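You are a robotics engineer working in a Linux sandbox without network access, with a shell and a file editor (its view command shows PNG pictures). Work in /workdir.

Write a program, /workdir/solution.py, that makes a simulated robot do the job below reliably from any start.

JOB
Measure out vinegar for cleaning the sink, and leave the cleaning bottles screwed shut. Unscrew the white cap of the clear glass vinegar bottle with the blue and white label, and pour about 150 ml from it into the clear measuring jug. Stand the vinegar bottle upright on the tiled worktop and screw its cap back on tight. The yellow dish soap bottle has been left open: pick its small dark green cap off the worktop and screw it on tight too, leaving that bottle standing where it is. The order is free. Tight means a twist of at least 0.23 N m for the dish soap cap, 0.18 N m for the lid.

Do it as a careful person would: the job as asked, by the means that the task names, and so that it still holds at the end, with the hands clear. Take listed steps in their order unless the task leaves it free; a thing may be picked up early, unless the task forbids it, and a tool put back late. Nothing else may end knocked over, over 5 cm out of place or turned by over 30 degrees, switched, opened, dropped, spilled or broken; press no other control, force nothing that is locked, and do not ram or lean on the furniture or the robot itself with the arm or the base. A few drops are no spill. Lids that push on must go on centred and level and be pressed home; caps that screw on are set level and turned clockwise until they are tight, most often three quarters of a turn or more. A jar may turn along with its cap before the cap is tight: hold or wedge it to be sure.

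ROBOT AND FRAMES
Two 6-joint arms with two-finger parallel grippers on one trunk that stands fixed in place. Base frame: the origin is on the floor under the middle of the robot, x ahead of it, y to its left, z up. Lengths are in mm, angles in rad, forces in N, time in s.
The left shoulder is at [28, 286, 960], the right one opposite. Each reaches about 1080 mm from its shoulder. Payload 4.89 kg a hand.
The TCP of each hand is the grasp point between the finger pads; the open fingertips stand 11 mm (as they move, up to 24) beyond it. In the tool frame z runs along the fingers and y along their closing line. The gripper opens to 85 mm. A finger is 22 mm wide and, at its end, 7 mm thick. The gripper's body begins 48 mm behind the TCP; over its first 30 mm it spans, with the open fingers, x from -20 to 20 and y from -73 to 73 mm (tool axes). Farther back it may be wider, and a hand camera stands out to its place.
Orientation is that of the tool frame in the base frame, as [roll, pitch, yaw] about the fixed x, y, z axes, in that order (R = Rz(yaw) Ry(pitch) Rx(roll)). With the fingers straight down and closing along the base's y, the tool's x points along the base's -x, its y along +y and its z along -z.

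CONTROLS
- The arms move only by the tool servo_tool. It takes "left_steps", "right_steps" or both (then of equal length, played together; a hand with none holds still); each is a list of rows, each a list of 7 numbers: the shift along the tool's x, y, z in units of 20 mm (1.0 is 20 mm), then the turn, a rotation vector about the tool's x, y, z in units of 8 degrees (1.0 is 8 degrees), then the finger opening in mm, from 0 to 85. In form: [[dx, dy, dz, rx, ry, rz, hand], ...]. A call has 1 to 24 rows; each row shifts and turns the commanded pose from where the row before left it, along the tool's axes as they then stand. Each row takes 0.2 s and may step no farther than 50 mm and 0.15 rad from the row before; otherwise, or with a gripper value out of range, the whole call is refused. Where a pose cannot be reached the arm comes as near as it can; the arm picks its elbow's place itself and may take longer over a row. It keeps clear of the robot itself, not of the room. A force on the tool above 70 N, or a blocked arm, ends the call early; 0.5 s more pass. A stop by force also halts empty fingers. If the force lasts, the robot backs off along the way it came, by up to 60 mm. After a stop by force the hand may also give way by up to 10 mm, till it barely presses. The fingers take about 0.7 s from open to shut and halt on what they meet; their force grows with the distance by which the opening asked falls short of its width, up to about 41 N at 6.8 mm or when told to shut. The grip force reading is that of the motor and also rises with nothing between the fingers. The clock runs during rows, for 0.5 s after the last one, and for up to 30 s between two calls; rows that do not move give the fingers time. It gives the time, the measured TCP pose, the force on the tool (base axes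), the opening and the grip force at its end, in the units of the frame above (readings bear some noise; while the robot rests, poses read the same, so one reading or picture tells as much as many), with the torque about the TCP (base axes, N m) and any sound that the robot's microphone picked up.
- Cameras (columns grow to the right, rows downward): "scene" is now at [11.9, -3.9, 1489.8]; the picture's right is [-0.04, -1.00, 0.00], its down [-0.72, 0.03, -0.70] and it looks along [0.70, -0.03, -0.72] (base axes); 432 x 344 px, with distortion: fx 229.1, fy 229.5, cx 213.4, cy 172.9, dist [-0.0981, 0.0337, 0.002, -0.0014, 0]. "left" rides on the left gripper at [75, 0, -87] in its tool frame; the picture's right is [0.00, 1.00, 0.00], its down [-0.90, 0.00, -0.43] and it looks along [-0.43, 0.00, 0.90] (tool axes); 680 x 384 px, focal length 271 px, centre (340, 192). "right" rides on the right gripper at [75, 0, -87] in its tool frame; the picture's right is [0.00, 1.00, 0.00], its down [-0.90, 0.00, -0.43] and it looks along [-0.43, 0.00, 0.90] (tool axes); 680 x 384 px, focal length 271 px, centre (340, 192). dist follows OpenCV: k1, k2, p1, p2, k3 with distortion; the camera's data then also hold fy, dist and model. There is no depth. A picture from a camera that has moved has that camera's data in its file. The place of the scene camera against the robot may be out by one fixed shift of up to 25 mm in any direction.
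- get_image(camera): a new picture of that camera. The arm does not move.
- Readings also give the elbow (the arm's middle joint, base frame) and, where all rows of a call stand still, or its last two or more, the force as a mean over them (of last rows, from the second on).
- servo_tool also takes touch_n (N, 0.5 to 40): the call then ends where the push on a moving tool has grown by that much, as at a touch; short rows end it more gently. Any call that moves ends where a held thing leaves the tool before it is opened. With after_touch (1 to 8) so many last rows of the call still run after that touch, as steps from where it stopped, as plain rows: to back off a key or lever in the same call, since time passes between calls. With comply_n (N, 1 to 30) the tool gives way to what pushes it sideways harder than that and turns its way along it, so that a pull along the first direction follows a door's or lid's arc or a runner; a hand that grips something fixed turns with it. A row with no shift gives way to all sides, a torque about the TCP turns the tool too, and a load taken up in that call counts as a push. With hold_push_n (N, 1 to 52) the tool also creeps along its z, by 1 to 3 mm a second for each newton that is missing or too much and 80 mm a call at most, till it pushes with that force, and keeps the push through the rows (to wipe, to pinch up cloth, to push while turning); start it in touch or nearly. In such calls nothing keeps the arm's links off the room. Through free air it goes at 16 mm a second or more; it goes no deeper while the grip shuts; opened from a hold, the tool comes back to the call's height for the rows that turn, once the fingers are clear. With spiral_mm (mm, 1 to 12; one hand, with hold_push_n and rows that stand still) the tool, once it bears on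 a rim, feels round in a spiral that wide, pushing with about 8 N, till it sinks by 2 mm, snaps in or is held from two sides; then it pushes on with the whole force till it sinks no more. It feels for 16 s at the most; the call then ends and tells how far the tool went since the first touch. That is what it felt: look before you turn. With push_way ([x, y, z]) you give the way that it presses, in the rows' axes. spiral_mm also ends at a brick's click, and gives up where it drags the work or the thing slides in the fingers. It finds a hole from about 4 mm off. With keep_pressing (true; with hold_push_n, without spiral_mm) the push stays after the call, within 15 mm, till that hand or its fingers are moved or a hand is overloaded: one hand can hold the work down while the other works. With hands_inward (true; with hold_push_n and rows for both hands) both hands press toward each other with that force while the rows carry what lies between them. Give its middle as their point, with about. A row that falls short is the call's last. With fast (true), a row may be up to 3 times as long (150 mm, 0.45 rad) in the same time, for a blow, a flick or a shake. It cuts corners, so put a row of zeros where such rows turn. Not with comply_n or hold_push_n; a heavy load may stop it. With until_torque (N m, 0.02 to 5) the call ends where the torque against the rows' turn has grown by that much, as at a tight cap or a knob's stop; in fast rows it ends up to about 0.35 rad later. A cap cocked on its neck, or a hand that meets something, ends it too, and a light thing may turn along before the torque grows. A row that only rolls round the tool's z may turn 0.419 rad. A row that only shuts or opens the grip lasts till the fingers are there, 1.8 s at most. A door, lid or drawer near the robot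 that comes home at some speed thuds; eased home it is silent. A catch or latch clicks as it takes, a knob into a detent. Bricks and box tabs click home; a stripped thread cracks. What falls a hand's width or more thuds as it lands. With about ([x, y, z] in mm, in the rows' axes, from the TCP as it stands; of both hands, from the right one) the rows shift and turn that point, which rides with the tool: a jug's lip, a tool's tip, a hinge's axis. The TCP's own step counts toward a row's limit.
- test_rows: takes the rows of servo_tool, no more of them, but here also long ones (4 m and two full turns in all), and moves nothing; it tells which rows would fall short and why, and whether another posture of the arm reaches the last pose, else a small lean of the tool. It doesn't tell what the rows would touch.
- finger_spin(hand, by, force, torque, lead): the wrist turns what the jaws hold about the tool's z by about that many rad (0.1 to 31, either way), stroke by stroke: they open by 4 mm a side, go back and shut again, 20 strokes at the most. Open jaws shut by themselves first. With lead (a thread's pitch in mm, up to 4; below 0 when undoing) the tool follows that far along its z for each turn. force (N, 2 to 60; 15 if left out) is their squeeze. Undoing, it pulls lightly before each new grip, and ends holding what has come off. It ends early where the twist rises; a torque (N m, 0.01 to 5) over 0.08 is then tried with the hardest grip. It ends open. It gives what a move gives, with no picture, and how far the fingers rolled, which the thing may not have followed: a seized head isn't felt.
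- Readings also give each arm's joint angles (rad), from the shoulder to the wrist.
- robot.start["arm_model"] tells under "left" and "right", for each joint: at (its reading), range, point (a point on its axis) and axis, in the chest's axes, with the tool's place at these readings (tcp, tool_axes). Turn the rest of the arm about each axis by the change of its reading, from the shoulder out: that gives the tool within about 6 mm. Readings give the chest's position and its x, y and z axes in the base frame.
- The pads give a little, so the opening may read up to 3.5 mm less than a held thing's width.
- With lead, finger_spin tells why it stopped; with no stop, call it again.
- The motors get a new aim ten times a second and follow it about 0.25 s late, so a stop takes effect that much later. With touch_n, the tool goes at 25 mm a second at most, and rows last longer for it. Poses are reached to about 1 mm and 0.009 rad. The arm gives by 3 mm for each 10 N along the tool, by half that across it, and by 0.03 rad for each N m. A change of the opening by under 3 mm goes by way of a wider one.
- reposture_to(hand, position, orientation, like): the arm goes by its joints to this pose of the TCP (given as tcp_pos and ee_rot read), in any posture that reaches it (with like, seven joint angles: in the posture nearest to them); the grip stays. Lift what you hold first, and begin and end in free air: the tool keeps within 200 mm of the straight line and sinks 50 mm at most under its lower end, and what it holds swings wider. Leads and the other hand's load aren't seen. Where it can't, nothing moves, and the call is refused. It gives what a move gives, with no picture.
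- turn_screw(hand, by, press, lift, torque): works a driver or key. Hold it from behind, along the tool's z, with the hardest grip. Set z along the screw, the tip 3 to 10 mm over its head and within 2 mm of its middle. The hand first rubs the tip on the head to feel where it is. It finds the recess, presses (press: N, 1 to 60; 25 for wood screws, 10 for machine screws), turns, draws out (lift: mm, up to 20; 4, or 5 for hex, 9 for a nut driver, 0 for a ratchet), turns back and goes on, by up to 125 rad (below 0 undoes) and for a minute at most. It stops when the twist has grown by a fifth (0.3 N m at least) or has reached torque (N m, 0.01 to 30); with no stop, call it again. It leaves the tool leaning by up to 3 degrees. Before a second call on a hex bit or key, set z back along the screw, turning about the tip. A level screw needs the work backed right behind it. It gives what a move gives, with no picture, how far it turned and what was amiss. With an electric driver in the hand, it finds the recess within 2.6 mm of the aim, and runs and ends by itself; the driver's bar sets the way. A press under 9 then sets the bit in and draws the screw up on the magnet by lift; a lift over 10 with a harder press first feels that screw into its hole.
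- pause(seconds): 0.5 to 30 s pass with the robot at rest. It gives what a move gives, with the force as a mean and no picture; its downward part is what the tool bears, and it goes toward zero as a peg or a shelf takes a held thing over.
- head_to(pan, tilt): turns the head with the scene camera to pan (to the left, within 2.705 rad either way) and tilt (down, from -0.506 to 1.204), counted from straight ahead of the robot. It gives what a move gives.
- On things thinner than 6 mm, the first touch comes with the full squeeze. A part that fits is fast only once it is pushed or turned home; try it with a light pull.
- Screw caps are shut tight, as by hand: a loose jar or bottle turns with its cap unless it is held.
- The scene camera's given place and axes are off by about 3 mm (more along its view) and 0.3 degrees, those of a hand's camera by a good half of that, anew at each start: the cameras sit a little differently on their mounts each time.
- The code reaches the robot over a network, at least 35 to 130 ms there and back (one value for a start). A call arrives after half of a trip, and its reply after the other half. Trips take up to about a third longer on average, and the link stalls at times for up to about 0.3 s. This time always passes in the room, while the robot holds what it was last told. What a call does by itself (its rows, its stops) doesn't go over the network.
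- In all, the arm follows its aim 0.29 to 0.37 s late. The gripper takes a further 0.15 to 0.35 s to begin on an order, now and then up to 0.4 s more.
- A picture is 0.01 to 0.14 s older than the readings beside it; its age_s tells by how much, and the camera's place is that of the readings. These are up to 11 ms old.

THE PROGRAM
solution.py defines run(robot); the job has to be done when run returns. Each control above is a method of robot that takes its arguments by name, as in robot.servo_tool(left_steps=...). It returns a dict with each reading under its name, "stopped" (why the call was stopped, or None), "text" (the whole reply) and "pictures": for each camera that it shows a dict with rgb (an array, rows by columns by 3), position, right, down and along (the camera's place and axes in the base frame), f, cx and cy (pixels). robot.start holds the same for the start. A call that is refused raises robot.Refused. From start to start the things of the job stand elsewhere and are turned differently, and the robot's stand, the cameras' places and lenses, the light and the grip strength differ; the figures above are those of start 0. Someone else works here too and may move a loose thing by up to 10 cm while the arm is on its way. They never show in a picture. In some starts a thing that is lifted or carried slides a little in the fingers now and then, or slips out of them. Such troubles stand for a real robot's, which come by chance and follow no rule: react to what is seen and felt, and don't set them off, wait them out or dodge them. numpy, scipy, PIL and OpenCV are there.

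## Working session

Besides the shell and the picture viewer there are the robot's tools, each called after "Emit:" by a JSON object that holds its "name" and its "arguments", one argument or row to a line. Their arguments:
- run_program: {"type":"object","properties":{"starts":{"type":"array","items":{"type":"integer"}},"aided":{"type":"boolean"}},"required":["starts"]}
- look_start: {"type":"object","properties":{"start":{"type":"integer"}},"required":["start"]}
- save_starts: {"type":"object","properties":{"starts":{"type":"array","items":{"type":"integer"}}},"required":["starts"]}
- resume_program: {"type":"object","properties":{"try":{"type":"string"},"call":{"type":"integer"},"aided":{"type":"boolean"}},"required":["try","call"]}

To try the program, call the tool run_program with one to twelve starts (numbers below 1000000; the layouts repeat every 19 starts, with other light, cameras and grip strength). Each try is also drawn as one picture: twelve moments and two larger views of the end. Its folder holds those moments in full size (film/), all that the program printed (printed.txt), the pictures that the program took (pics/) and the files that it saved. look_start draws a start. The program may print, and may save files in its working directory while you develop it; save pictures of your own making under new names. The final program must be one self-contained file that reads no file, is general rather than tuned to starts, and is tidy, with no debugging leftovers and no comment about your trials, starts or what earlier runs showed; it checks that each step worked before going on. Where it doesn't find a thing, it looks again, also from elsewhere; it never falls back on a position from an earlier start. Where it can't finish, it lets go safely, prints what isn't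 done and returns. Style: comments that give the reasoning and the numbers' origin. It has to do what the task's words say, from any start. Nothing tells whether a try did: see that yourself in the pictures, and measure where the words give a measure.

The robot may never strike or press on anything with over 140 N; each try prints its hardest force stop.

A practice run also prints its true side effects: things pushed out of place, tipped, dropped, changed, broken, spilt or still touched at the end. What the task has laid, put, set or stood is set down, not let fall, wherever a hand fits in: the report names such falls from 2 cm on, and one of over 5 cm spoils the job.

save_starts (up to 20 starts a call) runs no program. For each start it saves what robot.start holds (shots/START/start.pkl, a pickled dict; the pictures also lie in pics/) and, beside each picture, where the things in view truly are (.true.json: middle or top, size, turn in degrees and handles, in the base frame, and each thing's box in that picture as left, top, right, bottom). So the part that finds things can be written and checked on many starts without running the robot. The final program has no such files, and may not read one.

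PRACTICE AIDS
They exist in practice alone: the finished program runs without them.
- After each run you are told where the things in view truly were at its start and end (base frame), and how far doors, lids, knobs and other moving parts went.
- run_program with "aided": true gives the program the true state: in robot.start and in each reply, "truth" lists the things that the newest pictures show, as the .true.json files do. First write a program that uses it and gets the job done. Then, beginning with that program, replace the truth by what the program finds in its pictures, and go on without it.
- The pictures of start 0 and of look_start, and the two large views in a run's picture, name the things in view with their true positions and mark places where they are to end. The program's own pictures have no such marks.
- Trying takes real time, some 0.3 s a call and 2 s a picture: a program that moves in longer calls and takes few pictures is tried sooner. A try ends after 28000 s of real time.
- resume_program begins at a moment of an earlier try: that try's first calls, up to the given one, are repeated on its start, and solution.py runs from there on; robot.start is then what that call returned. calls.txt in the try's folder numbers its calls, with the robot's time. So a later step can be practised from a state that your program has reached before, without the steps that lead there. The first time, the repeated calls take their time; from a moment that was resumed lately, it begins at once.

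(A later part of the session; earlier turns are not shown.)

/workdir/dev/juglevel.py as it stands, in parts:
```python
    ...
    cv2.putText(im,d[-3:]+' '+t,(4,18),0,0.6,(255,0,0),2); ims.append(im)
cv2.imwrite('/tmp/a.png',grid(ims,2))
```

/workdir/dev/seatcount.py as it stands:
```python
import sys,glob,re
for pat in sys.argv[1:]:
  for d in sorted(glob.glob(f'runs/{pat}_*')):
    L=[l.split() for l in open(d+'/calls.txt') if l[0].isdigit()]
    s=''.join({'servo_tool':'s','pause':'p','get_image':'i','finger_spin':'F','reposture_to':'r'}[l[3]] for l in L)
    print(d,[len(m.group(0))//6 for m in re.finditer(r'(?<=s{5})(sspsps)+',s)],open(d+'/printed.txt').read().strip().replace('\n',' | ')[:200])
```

Emit:
{"name": "run_program", "arguments": {
  "starts": [222,223,224,225,226,227,228,229,230,231,232,233]
}}

```text
start 222: the program ran to its end; ended at 599 s after 176 calls; force stops 0; side effects: none; picture: runs/053_start222/film.png
truly, at the start (base frame, mm): vinegar bottle middle [655.0, -17.0, 1019.0], turned -113.0 degrees; measuring jug middle [545.0, -449.0, 975.0], turned -178.0 degrees; tiled worktop top [820.0, -30.0, 903.0], turned -90.0 degrees; dish soap bottle middle [763.0, 228.0, 996.0], turned 169.0 degrees; lid middle [655.0, -17.0, 1130.0], turned -113.0 degrees
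truly, at the end (base frame, mm): vinegar bottle middle [643.0, -24.0, 1019.0], turned -112.0 degrees; measuring jug middle [545.0, -449.0, 975.0], turned -178.0 degrees; tiled worktop top [820.0, -30.0, 903.0], turned -90.0 degrees; dish soap bottle middle [763.0, 227.0, 996.0], turned 168.0 degrees; kettle lid middle [846.0, 544.0, 1118.0], turned to -0.0 degrees (shut 0.0, open 82.0); dish soap cap middle [763.0, 227.0, 1084.0], turned 163.0 degrees; kettle switch middle [772.0, 462.0, 941.0], turned to 0.0 degrees (shut 0.0, open 14.0); lid middle [643.0, -24.0, 1131.0], turned -85.0 degrees; kettle middle [855.0, 517.0, 1017.0], turned -70.0 degrees; kettle base middle [844.0, 547.0, 914.0], turned -70.0 degrees
truly, parts that move: food waste caddy lid turns from 0 (shut) to 108 (open) degrees: -0 at the start, -0 to -0 on the way, -0 at the end; kettle switch turns from 0 (shut) to 14 (open) degrees: 0 at the start, 0 to 0 on the way, 0 at the end; kettle lid turns from 0 (shut) to 82 (open) degrees: -0 at the start, -0 to -0 on the way, -0 at the end; top drawer slides from 0 (shut) to 640 (open) mm: 0 at the start, 0 to 0 on the way, 0 at the end
Poured 148 ml by weight. All done.

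start 223: the program ran to its end; ended at 706 s after 195 calls; force stops 0; side effects: none; picture: runs/053_start223/film.png
truly, at the start (base frame, mm): vinegar bottle middle [524.0, -10.0, 1019.0], turned -97.0 degrees; measuring jug middle [547.0, -460.0, 975.0], turned -165.0 degrees; tiled worktop top [770.0, -30.0, 903.0], turned -90.0 degrees; dish soap bottle middle [690.0, 146.0, 996.0], turned -46.0 degrees; lid middle [524.0, -10.0, 1130.0], turned -97.0 degrees; dish soap cap middle [480.0, 200.0, 911.0], turned -90.0 degrees
truly, at the end (base frame, mm): vinegar bottle middle [484.0, -26.0, 1019.0], turned -106.0 degrees; measuring jug middle [547.0, -460.0, 975.0], turned -165.0 degrees; tiled worktop top [770.0, -30.0, 903.0], turned -90.0 degrees; dish soap bottle middle [690.0, 145.0, 996.0], turned -47.0 degrees; lid middle [484.0, -26.0, 1131.0], turned -82.0 degrees; kettle lid middle [796.0, 544.0, 1118.0], turned to -0.0 degrees (shut 0.0, open 82.0); kettle switch middle [722.0, 462.0, 941.0], turned to 0.0 degrees (shut 0.0, open 14.0); dish soap cap middle [690.0, 145.0, 1084.0], turned 155.0 degrees; kettle middle [805.0, 517.0, 1017.0], turned -70.0 degrees; kettle base middle [794.0, 547.0, 914.0], turned -70.0 degrees
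truly, parts that move: kettle switch turns from 0 (shut) to 14 (open) degrees: 0 at the start, 0 to 0 on the way, 0 at the end; kettle lid turns from 0 (shut) to 82 (open) degrees: -0 at the start, -0 to -0 on the way, -0 at the end; food waste caddy lid turns from 0 (shut) to 108 (open) degrees: -0 at the start, -0 to -0 on the way, -0 at the end; top drawer slides from 0 (shut) to 640 (open) mm: 0 at the start, 0 to 0 on the way, 0 at the end
Poured 159 ml by weight. All done.

start 224: the program ran to its end; ended at 798 s after 221 calls; force stops 0; side effects: none; picture: runs/053_start224/film.png
truly, at the start (base frame, mm): vinegar bottle middle [558.0, 75.0, 1019.0], turned 168.0 degrees; measuring jug middle [509.0, -184.0, 975.0], turned -172.0 degrees; tiled worktop top [770.0, -30.0, 903.0], turned -90.0 degrees; dish soap bottle middle [663.0, 163.0, 996.0], turned 110.0 degrees; lid middle [558.0, 75.0, 1130.0], turned 168.0 degrees; dish soap cap middle [480.0, 200.0, 911.0], turned -90.0 degrees
truly, at the end (base frame, mm): vinegar bottle middle [592.0, 324.0, 1019.0], turned 154.0 degrees; measuring jug middle [509.0, -184.0, 975.0], turned -172.0 degrees; tiled worktop top [770.0, -30.0, 903.0], turned -90.0 degrees; dish soap bottle middle [665.0, 161.0, 996.0], turned 107.0 degrees; lid middle [592.0, 324.0, 1131.0], turned -140.0 degrees; kettle lid middle [796.0, 544.0, 1118.0], turned to -0.0 degrees (shut 0.0, open 82.0); dish soap cap middle [665.0, 161.0, 1084.0], turned 159.0 degrees; kettle switch middle [722.0, 462.0, 941.0], turned to 0.0 degrees (shut 0.0, open 14.0); kettle middle [805.0, 517.0, 1017.0], turned -70.0 degrees; kettle base middle [794.0, 547.0, 914.0], turned -70.0 degrees
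truly, parts that move: kettle lid turns from 0 (shut) to 82 (open) degrees: -0 at the start, -0 to -0 on the way, -0 at the end; kettle switch turns from 0 (shut) to 14 (open) degrees: 0 at the start, 0 to 0 on the way, 0 at the end; left low cupboard door turns from 0 (shut) to 108 (open) degrees: 0 at the start, 0 to 0 on the way, 0 at the end; food waste caddy lid turns from 0 (shut) to 108 (open) degrees: -0 at the start, -0 to -0 on the way, -0 at the end
Poured 154 ml by weight. All done.

start 225: the program ran to its end; ended at 660 s after 197 calls; force stops 0; side effects: none; picture: runs/053_start225/film.png
truly, at the start (base frame, mm): vinegar bottle middle [566.0, 63.0, 1019.0], turned 41.0 degrees; measuring jug middle [581.0, -78.0, 975.0], turned -13.0 degrees; tiled worktop top [820.0, 20.0, 903.0], turned -90.0 degrees; dish soap bottle middle [680.0, 346.0, 996.0], turned -13.0 degrees; lid middle [566.0, 63.0, 1130.0], turned 41.0 degrees; dish soap cap middle [530.0, 250.0, 911.0], turned -90.0 degrees
truly, at the end (base frame, mm): vinegar bottle middle [643.0, 114.0, 1019.0], turned 45.0 degrees; measuring jug middle [581.0, -78.0, 975.0], turned -13.0 degrees; tiled worktop top [820.0, 20.0, 903.0], turned -90.0 degrees; dish soap bottle middle [679.0, 347.0, 996.0], turned -10.0 degrees; dish soap cap middle [679.0, 347.0, 1084.0], turned 154.0 degrees; kettle lid middle [846.0, 594.0, 1118.0], turned to -0.0 degrees (shut 0.0, open 82.0); kettle switch middle [772.0, 512.0, 941.0], turned to 0.0 degrees (shut 0.0, open 14.0); kettle middle [855.0, 567.0, 1017.0], turned -70.0 degrees; lid middle [643.0, 114.0, 1131.0], turned 75.0 degrees; kettle base middle [844.0, 597.0, 914.0], turned -70.0 degrees
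truly, parts that move: kettle lid turns from 0 (shut) to 82 (open) degrees: -0 at the start, -0 to -0 on the way, -0 at the end; kettle switch turns from 0 (shut) to 14 (open) degrees: 0 at the start, 0 to 0 on the way, 0 at the end; food waste caddy lid turns from 0 (shut) to 108 (open) degrees: -0 at the start, -0 to -0 on the way, -0 at the end
Poured 152 ml by weight. All done.

start 226: the program ran to its end; ended at 692 s after 196 calls; force stops 0; side effects: none; picture: runs/053_start226/film.png
truly, at the start (base frame, mm): vinegar bottle middle [596.0, 52.0, 1019.0], turned -77.0 degrees; measuring jug middle [535.0, -188.0, 975.0], turned 142.0 degrees; tiled worktop top [770.0, -30.0, 903.0], turned -90.0 degrees; dish soap bottle middle [622.0, 214.0, 996.0], turned 171.0 degrees; lid middle [596.0, 52.0, 1130.0], turned -77.0 degrees; dish soap cap middle [480.0, 200.0, 911.0], turned -90.0 degrees
truly, at the end (base frame, mm): vinegar bottle middle [594.0, 49.0, 1019.0], turned -60.0 degrees; measuring jug middle [535.0, -188.0, 975.0], turned 142.0 degrees; tiled worktop top [770.0, -30.0, 903.0], turned -90.0 degrees; dish soap bottle middle [622.0, 213.0, 996.0], turned 170.0 degrees; dish soap cap middle [622.0, 213.0, 1084.0], turned 146.0 degrees; kettle lid middle [796.0, 544.0, 1118.0], turned to -0.0 degrees (shut 0.0, open 82.0); kettle switch middle [722.0, 462.0, 941.0], turned to 0.0 degrees (shut 0.0, open 14.0); kettle middle [805.0, 517.0, 1017.0], turned -70.0 degrees; lid middle [594.0, 49.0, 1131.0], turned -53.0 degrees; kettle base middle [794.0, 547.0, 914.0], turned -70.0 degrees
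truly, parts that move: kettle lid turns from 0 (shut) to 82 (open) degrees: -0 at the start, -0 to -0 on the way, -0 at the end; kettle switch turns from 0 (shut) to 14 (open) degrees: 0 at the start, 0 to 0 on the way, 0 at the end; food waste caddy lid turns from 0 (shut) to 108 (open) degrees: -0 at the start, -0 to -0 on the way, -0 at the end
Poured 152 ml by weight. All done.

start 227: the program ran to its end; ended at 661 s after 192 calls; force stops 0; side effects: none; picture: runs/053_start227/film.png
truly, at the start (base frame, mm): vinegar bottle middle [633.0, 171.0, 1019.0], turned -3.0 degrees; measuring jug middle [540.0, -132.0, 975.0], turned 25.0 degrees; tiled worktop top [820.0, 20.0, 903.0], turned -90.0 degrees; dish soap bottle middle [755.0, 200.0, 996.0], turned 148.0 degrees; lid middle [633.0, 171.0, 1130.0], turned -3.0 degrees; dish soap cap middle [530.0, 250.0, 911.0], turned -90.0 degrees
truly, at the end (base frame, mm): vinegar bottle middle [637.0, 316.0, 1019.0], turned 34.0 degrees; measuring jug middle [540.0, -132.0, 975.0], turned 25.0 degrees; tiled worktop top [820.0, 20.0, 903.0], turned -90.0 degrees; dish soap bottle middle [755.0, 200.0, 996.0], turned 147.0 degrees; lid middle [637.0, 316.0, 1131.0], turned 36.0 degrees; kettle lid middle [846.0, 594.0, 1118.0], turned to -0.0 degrees (shut 0.0, open 82.0); kettle switch middle [772.0, 512.0, 941.0], turned to 0.0 degrees (shut 0.0, open 14.0); dish soap cap middle [755.0, 200.0, 1084.0], turned 154.0 degrees; kettle middle [855.0, 567.0, 1017.0], turned -70.0 degrees; kettle base middle [844.0, 597.0, 914.0], turned -70.0 degrees
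truly, parts that move: kettle lid turns from 0 (shut) to 82 (open) degrees: -0 at the start, -0 to -0 on the way, -0 at the end; kettle switch turns from 0 (shut) to 14 (open) degrees: 0 at the start, 0 to 0 on the way, 0 at the end; food waste caddy lid turns from 0 (shut) to 108 (open) degrees: -0 at the start, -0 to -0 on the way, -0 at the end; left low cupboard door turns from 0 (shut) to 108 (open) degrees: 0 at the start, 0 to 0 on the way, 0 at the end
Poured 145 ml by weight. All done.

start 228: the program ran to its end; ended at 539 s after 181 calls; force stops 0; side effects: none; picture: runs/053_start228/film.png
truly, at the start (base frame, mm): vinegar bottle middle [594.0, -32.0, 1019.0], turned -110.0 degrees; measuring jug middle [591.0, -341.0, 975.0], turned -105.0 degrees; tiled worktop top [820.0, -30.0, 903.0], turned -90.0 degrees; dish soap bottle middle [751.0, 108.0, 996.0], turned 129.0 degrees; lid middle [594.0, -32.0, 1130.0], turned -110.0 degrees; dish soap cap middle [530.0, 200.0, 911.0], turned -90.0 degrees
truly, at the end (base frame, mm): vinegar bottle middle [537.0, 45.0, 1019.0], turned -109.0 degrees; measuring jug middle [591.0, -341.0, 975.0], turned -105.0 degrees; tiled worktop top [820.0, -30.0, 903.0], turned -90.0 degrees; dish soap bottle middle [752.0, 107.0, 996.0], turned 129.0 degrees; kettle lid middle [846.0, 544.0, 1118.0], turned to -0.0 degrees (shut 0.0, open 82.0); kettle switch middle [772.0, 462.0, 941.0], turned to 0.0 degrees (shut 0.0, open 14.0); lid middle [537.0, 45.0, 1131.0], turned -64.0 degrees; kettle middle [855.0, 517.0, 1017.0], turned -70.0 degrees; dish soap cap middle [752.0, 107.0, 1084.0], turned 155.0 degrees; kettle base middle [844.0, 547.0, 914.0], turned -70.0 degrees
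truly, parts that move: kettle switch turns from 0 (shut) to 14 (open) degrees: 0 at the start, 0 to 0 on the way, 0 at the end; kettle lid turns from 0 (shut) to 82 (open) degrees: -0 at the start, -0 to -0 on the way, -0 at the end; food waste caddy lid turns from 0 (shut) to 108 (open) degrees: -0 at the start, -0 to -0 on the way, -0 at the end
Poured 141 ml by weight. All done.

start 229: the program ran to its end; ended at 655 s after 195 calls; force stops 0; side effects: none; picture: runs/053_start229/film.png
truly, at the start (base frame, mm): vinegar bottle middle [610.0, 113.0, 1019.0], turned 57.0 degrees; measuring jug middle [560.0, -277.0, 975.0], turned -135.0 degrees; tiled worktop top [820.0, 20.0, 903.0], turned -90.0 degrees; dish soap bottle middle [761.0, 279.0, 996.0], turned -14.0 degrees; lid middle [610.0, 113.0, 1130.0], turned 57.0 degrees; dish soap cap middle [530.0, 250.0, 911.0], turned -90.0 degrees
truly, at the end (base frame, mm): vinegar bottle middle [540.0, 79.0, 1019.0], turned 56.0 degrees; measuring jug middle [560.0, -277.0, 975.0], turned -135.0 degrees; tiled worktop top [820.0, 20.0, 903.0], turned -90.0 degrees; dish soap bottle middle [760.0, 279.0, 996.0], turned -13.0 degrees; kettle lid middle [846.0, 594.0, 1118.0], turned to -0.0 degrees (shut 0.0, open 82.0); dish soap cap middle [760.0, 279.0, 1084.0], turned 166.0 degrees; kettle switch middle [772.0, 512.0, 941.0], turned to 0.0 degrees (shut 0.0, open 14.0); kettle middle [855.0, 567.0, 1017.0], turned -70.0 degrees; lid middle [540.0, 79.0, 1131.0], turned 69.0 degrees; kettle base middle [844.0, 597.0, 914.0], turned -70.0 degrees
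truly, parts that move: kettle lid turns from 0 (shut) to 82 (open) degrees: -0 at the start, -0 to -0 on the way, -0 at the end; kettle switch turns from 0 (shut) to 14 (open) degrees: 0 at the start, 0 to 0 on the way, 0 at the end; food waste caddy lid turns from 0 (shut) to 108 (open) degrees: -0 at the start, -0 to -0 on the way, -0 at the end
Poured 156 ml by weight. All done.

start 230: the program ran to its end; ended at 677 s after 195 calls; force stops 0; side effects: none; picture: runs/053_start230/film.png
truly, at the start (base frame, mm): vinegar bottle middle [634.0, 34.0, 1019.0], turned 138.0 degrees; measuring jug middle [580.0, -200.0, 975.0], turned -157.0 degrees; tiled worktop top [870.0, -30.0, 903.0], turned -90.0 degrees; dish soap bottle middle [660.0, 335.0, 996.0], turned 101.0 degrees; lid middle [634.0, 34.0, 1130.0], turned 138.0 degrees
truly, at the end (base frame, mm): vinegar bottle middle [640.0, 37.0, 1019.0], turned 152.0 degrees; measuring jug middle [580.0, -200.0, 975.0], turned -157.0 degrees; tiled worktop top [870.0, -30.0, 903.0], turned -90.0 degrees; dish soap bottle middle [659.0, 335.0, 996.0], turned 105.0 degrees; dish soap cap middle [659.0, 335.0, 1084.0], turned 158.0 degrees; kettle lid middle [896.0, 544.0, 1118.0], turned to -0.0 degrees (shut 0.0, open 82.0); kettle switch middle [822.0, 462.0, 941.0], turned to 0.0 degrees (shut 0.0, open 14.0); lid middle [640.0, 37.0, 1131.0], turned 162.0 degrees; kettle middle [905.0, 517.0, 1017.0], turned -70.0 degrees; kettle base middle [894.0, 547.0, 914.0], turned -70.0 degrees
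truly, parts that move: kettle lid turns from 0 (shut) to 82 (open) degrees: -0 at the start, -0 to -0 on the way, -0 at the end; kettle switch turns from 0 (shut) to 14 (open) degrees: 0 at the start, 0 to 0 on the way, 0 at the end; food waste caddy lid turns from 0 (shut) to 108 (open) degrees: -0 at the start, -0 to -0 on the way, -0 at the end
Poured 155 ml by weight. All done.

start 231: the program ran to its end; ended at 692 s after 217 calls; force stops 0; side effects: none; picture: runs/053_start231/film.png
truly, at the start (base frame, mm): vinegar bottle middle [508.0, -66.0, 1019.0], turned -142.0 degrees; measuring jug middle [490.0, -277.0, 975.0], turned 74.0 degrees; tiled worktop top [770.0, -80.0, 903.0], turned -90.0 degrees; dish soap bottle middle [612.0, 56.0, 996.0], turned -141.0 degrees; lid middle [508.0, -66.0, 1130.0], turned -142.0 degrees; dish soap cap middle [480.0, 150.0, 911.0], turned -90.0 degrees
truly, at the end (base frame, mm): vinegar bottle middle [593.0, 255.0, 1019.0], turned -142.0 degrees; measuring jug middle [490.0, -277.0, 975.0], turned 74.0 degrees; tiled worktop top [770.0, -80.0, 903.0], turned -90.0 degrees; dish soap bottle middle [612.0, 57.0, 996.0], turned -141.0 degrees; lid middle [593.0, 255.0, 1131.0], turned -69.0 degrees; kettle lid middle [796.0, 494.0, 1118.0], turned to -0.0 degrees (shut 0.0, open 82.0); kettle switch middle [722.0, 412.0, 941.0], turned to 0.0 degrees (shut 0.0, open 14.0); kettle middle [805.0, 467.0, 1017.0], turned -70.0 degrees; dish soap cap middle [612.0, 57.0, 1084.0], turned 137.0 degrees; kettle base middle [794.0, 497.0, 914.0], turned -70.0 degrees
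truly, parts that move: kettle switch turns from 0 (shut) to 14 (open) degrees: 0 at the start, 0 to 0 on the way, 0 at the end; kettle lid turns from 0 (shut) to 82 (open) degrees: -0 at the start, -0 to -0 on the way, -0 at the end; left low cupboard door turns from 0 (shut) to 108 (open) degrees: 0 at the start, 0 to 0 on the way, 0 at the end; food waste caddy lid turns from 0 (shut) to 108 (open) degrees: -0 at the start, -0 to -0 on the way, -0 at the end
Poured 139 ml by weight. All done.

start 232: the program ran to its end; ended at 721 s after 202 calls; force stops 0; side effects: none; picture: runs/053_start232/film.png
truly, at the start (base frame, mm): vinegar bottle middle [600.0, -49.0, 1019.0], turned 29.0 degrees; measuring jug middle [575.0, -340.0, 975.0], turned 67.0 degrees; tiled worktop top [820.0, -30.0, 903.0], turned -90.0 degrees; dish soap bottle middle [719.0, 195.0, 996.0], turned 125.0 degrees; lid middle [600.0, -49.0, 1130.0], turned 29.0 degrees; dish soap cap middle [530.0, 200.0, 911.0], turned -90.0 degrees
truly, at the end (base frame, mm): vinegar bottle middle [598.0, -52.0, 1019.0], turned 29.0 degrees; measuring jug middle [575.0, -340.0, 975.0], turned 67.0 degrees; tiled worktop top [820.0, -30.0, 903.0], turned -90.0 degrees; dish soap bottle middle [719.0, 194.0, 996.0], turned 125.0 degrees; kettle lid middle [846.0, 544.0, 1118.0], turned to -0.0 degrees (shut 0.0, open 82.0); lid middle [598.0, -52.0, 1130.0], turned -114.0 degrees; dish soap cap middle [719.0, 194.0, 1084.0], turned 161.0 degrees; kettle switch middle [772.0, 462.0, 941.0], turned to 0.0 degrees (shut 0.0, open 14.0); kettle middle [855.0, 517.0, 1017.0], turned -70.0 degrees; kettle base middle [844.0, 547.0, 914.0], turned -70.0 degrees
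truly, parts that move: kettle switch turns from 0 (shut) to 14 (open) degrees: 0 at the start, 0 to 0 on the way, 0 at the end; kettle lid turns from 0 (shut) to 82 (open) degrees: -0 at the start, -0 to -0 on the way, -0 at the end; food waste caddy lid turns from 0 (shut) to 108 (open) degrees: -0 at the start, -0 to -0 on the way, -0 at the end
Poured 154 ml by weight. All done.

start 233: the program ran to its end; ended at 725 s after 222 calls; force stops 0; side effects: none; picture: runs/053_start233/film.png
truly, at the start (base frame, mm): vinegar bottle middle [563.0, 29.0, 1019.0], turned 133.0 degrees; measuring jug middle [500.0, -349.0, 975.0], turned -103.0 degrees; tiled worktop top [770.0, -80.0, 903.0], turned -90.0 degrees; dish soap bottle middle [672.0, 68.0, 996.0], turned 97.0 degrees; lid middle [563.0, 29.0, 1130.0], turned 133.0 degrees; dish soap cap middle [480.0, 150.0, 911.0], turned -90.0 degrees
truly, at the end (base frame, mm): vinegar bottle middle [589.0, 256.0, 1019.0], turned 123.0 degrees; measuring jug middle [500.0, -349.0, 975.0], turned -103.0 degrees; tiled worktop top [770.0, -80.0, 903.0], turned -90.0 degrees; dish soap bottle middle [672.0, 68.0, 996.0], turned 97.0 degrees; lid middle [589.0, 256.0, 1131.0], turned 177.0 degrees; kettle lid middle [796.0, 494.0, 1118.0], turned to -0.0 degrees (shut 0.0, open 82.0); kettle switch middle [722.0, 412.0, 941.0], turned to 0.0 degrees (shut 0.0, open 14.0); kettle middle [805.0, 467.0, 1017.0], turned -70.0 degrees; dish soap cap middle [672.0, 68.0, 1084.0], turned 155.0 degrees; kettle base middle [794.0, 497.0, 914.0], turned -70.0 degrees
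truly, parts that move: kettle lid turns from 0 (shut) to 82 (open) degrees: -0 at the start, -0 to -0 on the way, -0 at the end; kettle switch turns from 0 (shut) to 14 (open) degrees: 0 at the start, 0 to 0 on the way, 0 at the end; left low cupboard door turns from 0 (shut) to 108 (open) degrees: 0 at the start, 0 to 0 on the way, 0 at the end; food waste caddy lid turns from 0 (shut) to 108 (open) degrees: -0 at the start, -0 to -0 on the way, -0 at the end
Poured 156 ml by weight. All done.
```

```bash
cd /workdir && cmp solution.py runs/053_start233/solution.py && echo "same as run"; grep -nE "open\(|truth|pickle|print\(|import " solution.py; python3 dev/seatcount.py 051 053 | cut -c1-40 | tr '\n' ';'; python3 - <<'E'
import glob,cv2,numpy as np
ims=[]
for d in sorted(glob.glob('runs/051_*')+glob.glob('runs/053_*')):
    f=sorted(glob.glob(d+'/film/*.png'))[-1]; i=cv2.imread(f); h,w=i.shape[:2]
    i=cv2.resize(i[int(.12*h):int(.62*h),int(.08*w):int(.92*w)],(400,190),interpolation=cv2.INTER_CUBIC)
    cv2.putText(i,d[-3:],(4,184),0,.6,(0,255,255),2); ims.append(i)
cv2.imwrite('/tmp/a.png',np.vstack([np.hstack(ims[k:k+4]) for k in range(0,24,4)]))
E
```

```text
same as run
10:import math
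11:from dataclasses import dataclass
13:import cv2
14:import numpy as np
15:from scipy.spatial.transform import Rotation
1513:                print(f"Trouble: {trouble}")
1527:        print(f"Poured {self.poured:.0f} ml by weight.", "Not done: " + "; ".join(undone) if undone else "All done.")
runs/051_start210 [1, 1] Poured 143 ml b;runs/051_start211 [1, 1] Poured 155 ml b;runs/051_start212 [3, 3] Poured 158 ml b;runs/051_start213 [2, 1] Poured 147 ml b;runs/051_start214 [1, 1] Poured 143 ml b;runs/051_start215 [1, 1] Poured 144 ml b;runs/051_start216 [1, 1] Poured 151 ml b;runs/051_start217 [3, 3] Poured 158 ml b;runs/051_start218 [1, 1] Poured 157 ml b;runs/051_start219 [3, 1] Poured 148 ml b;runs/051_start220 [1, 1] Trouble: the le;runs/051_start221 [3, 1] Poured 144 ml b;runs/053_start222 [1, 1] Poured 148 ml b;runs/053_start223 [3, 1] Poured 159 ml b;runs/053_start224 [3, 1] Poured 154 ml b;runs/053_start225 [3, 1] Poured 152 ml b;runs/053_start226 [3, 1] Poured 152 ml b;runs/053_start227 [3, 1] Poured 145 ml b;runs/053_start228 [3, 1] Poured 141 ml b;runs/053_start229 [3, 1] Poured 156 ml b;runs/053_start230 [3, 1] Poured 155 ml b;runs/053_start231 [3, 2] Poured 139 ml b;runs/053_start232 [3, 1] Poured 154 ml b;runs/053_start233 [3, 3] Poured 156 ml b;
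```

View /tmp/a.png

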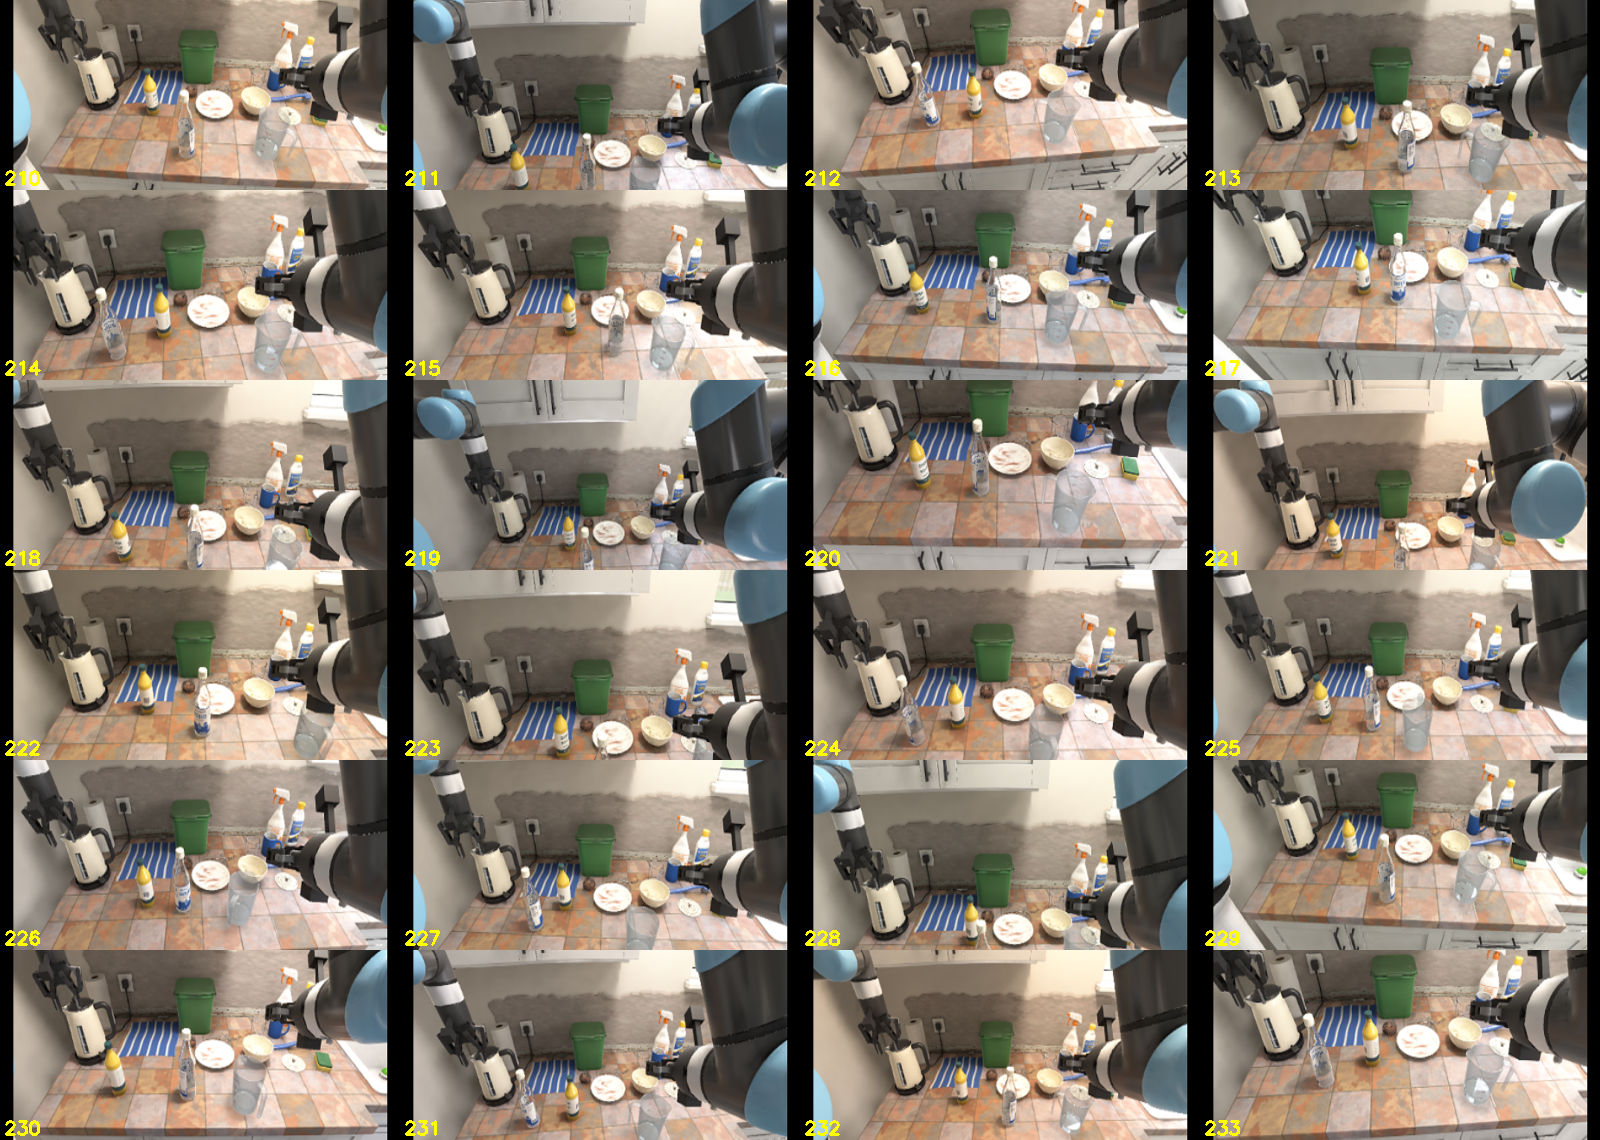

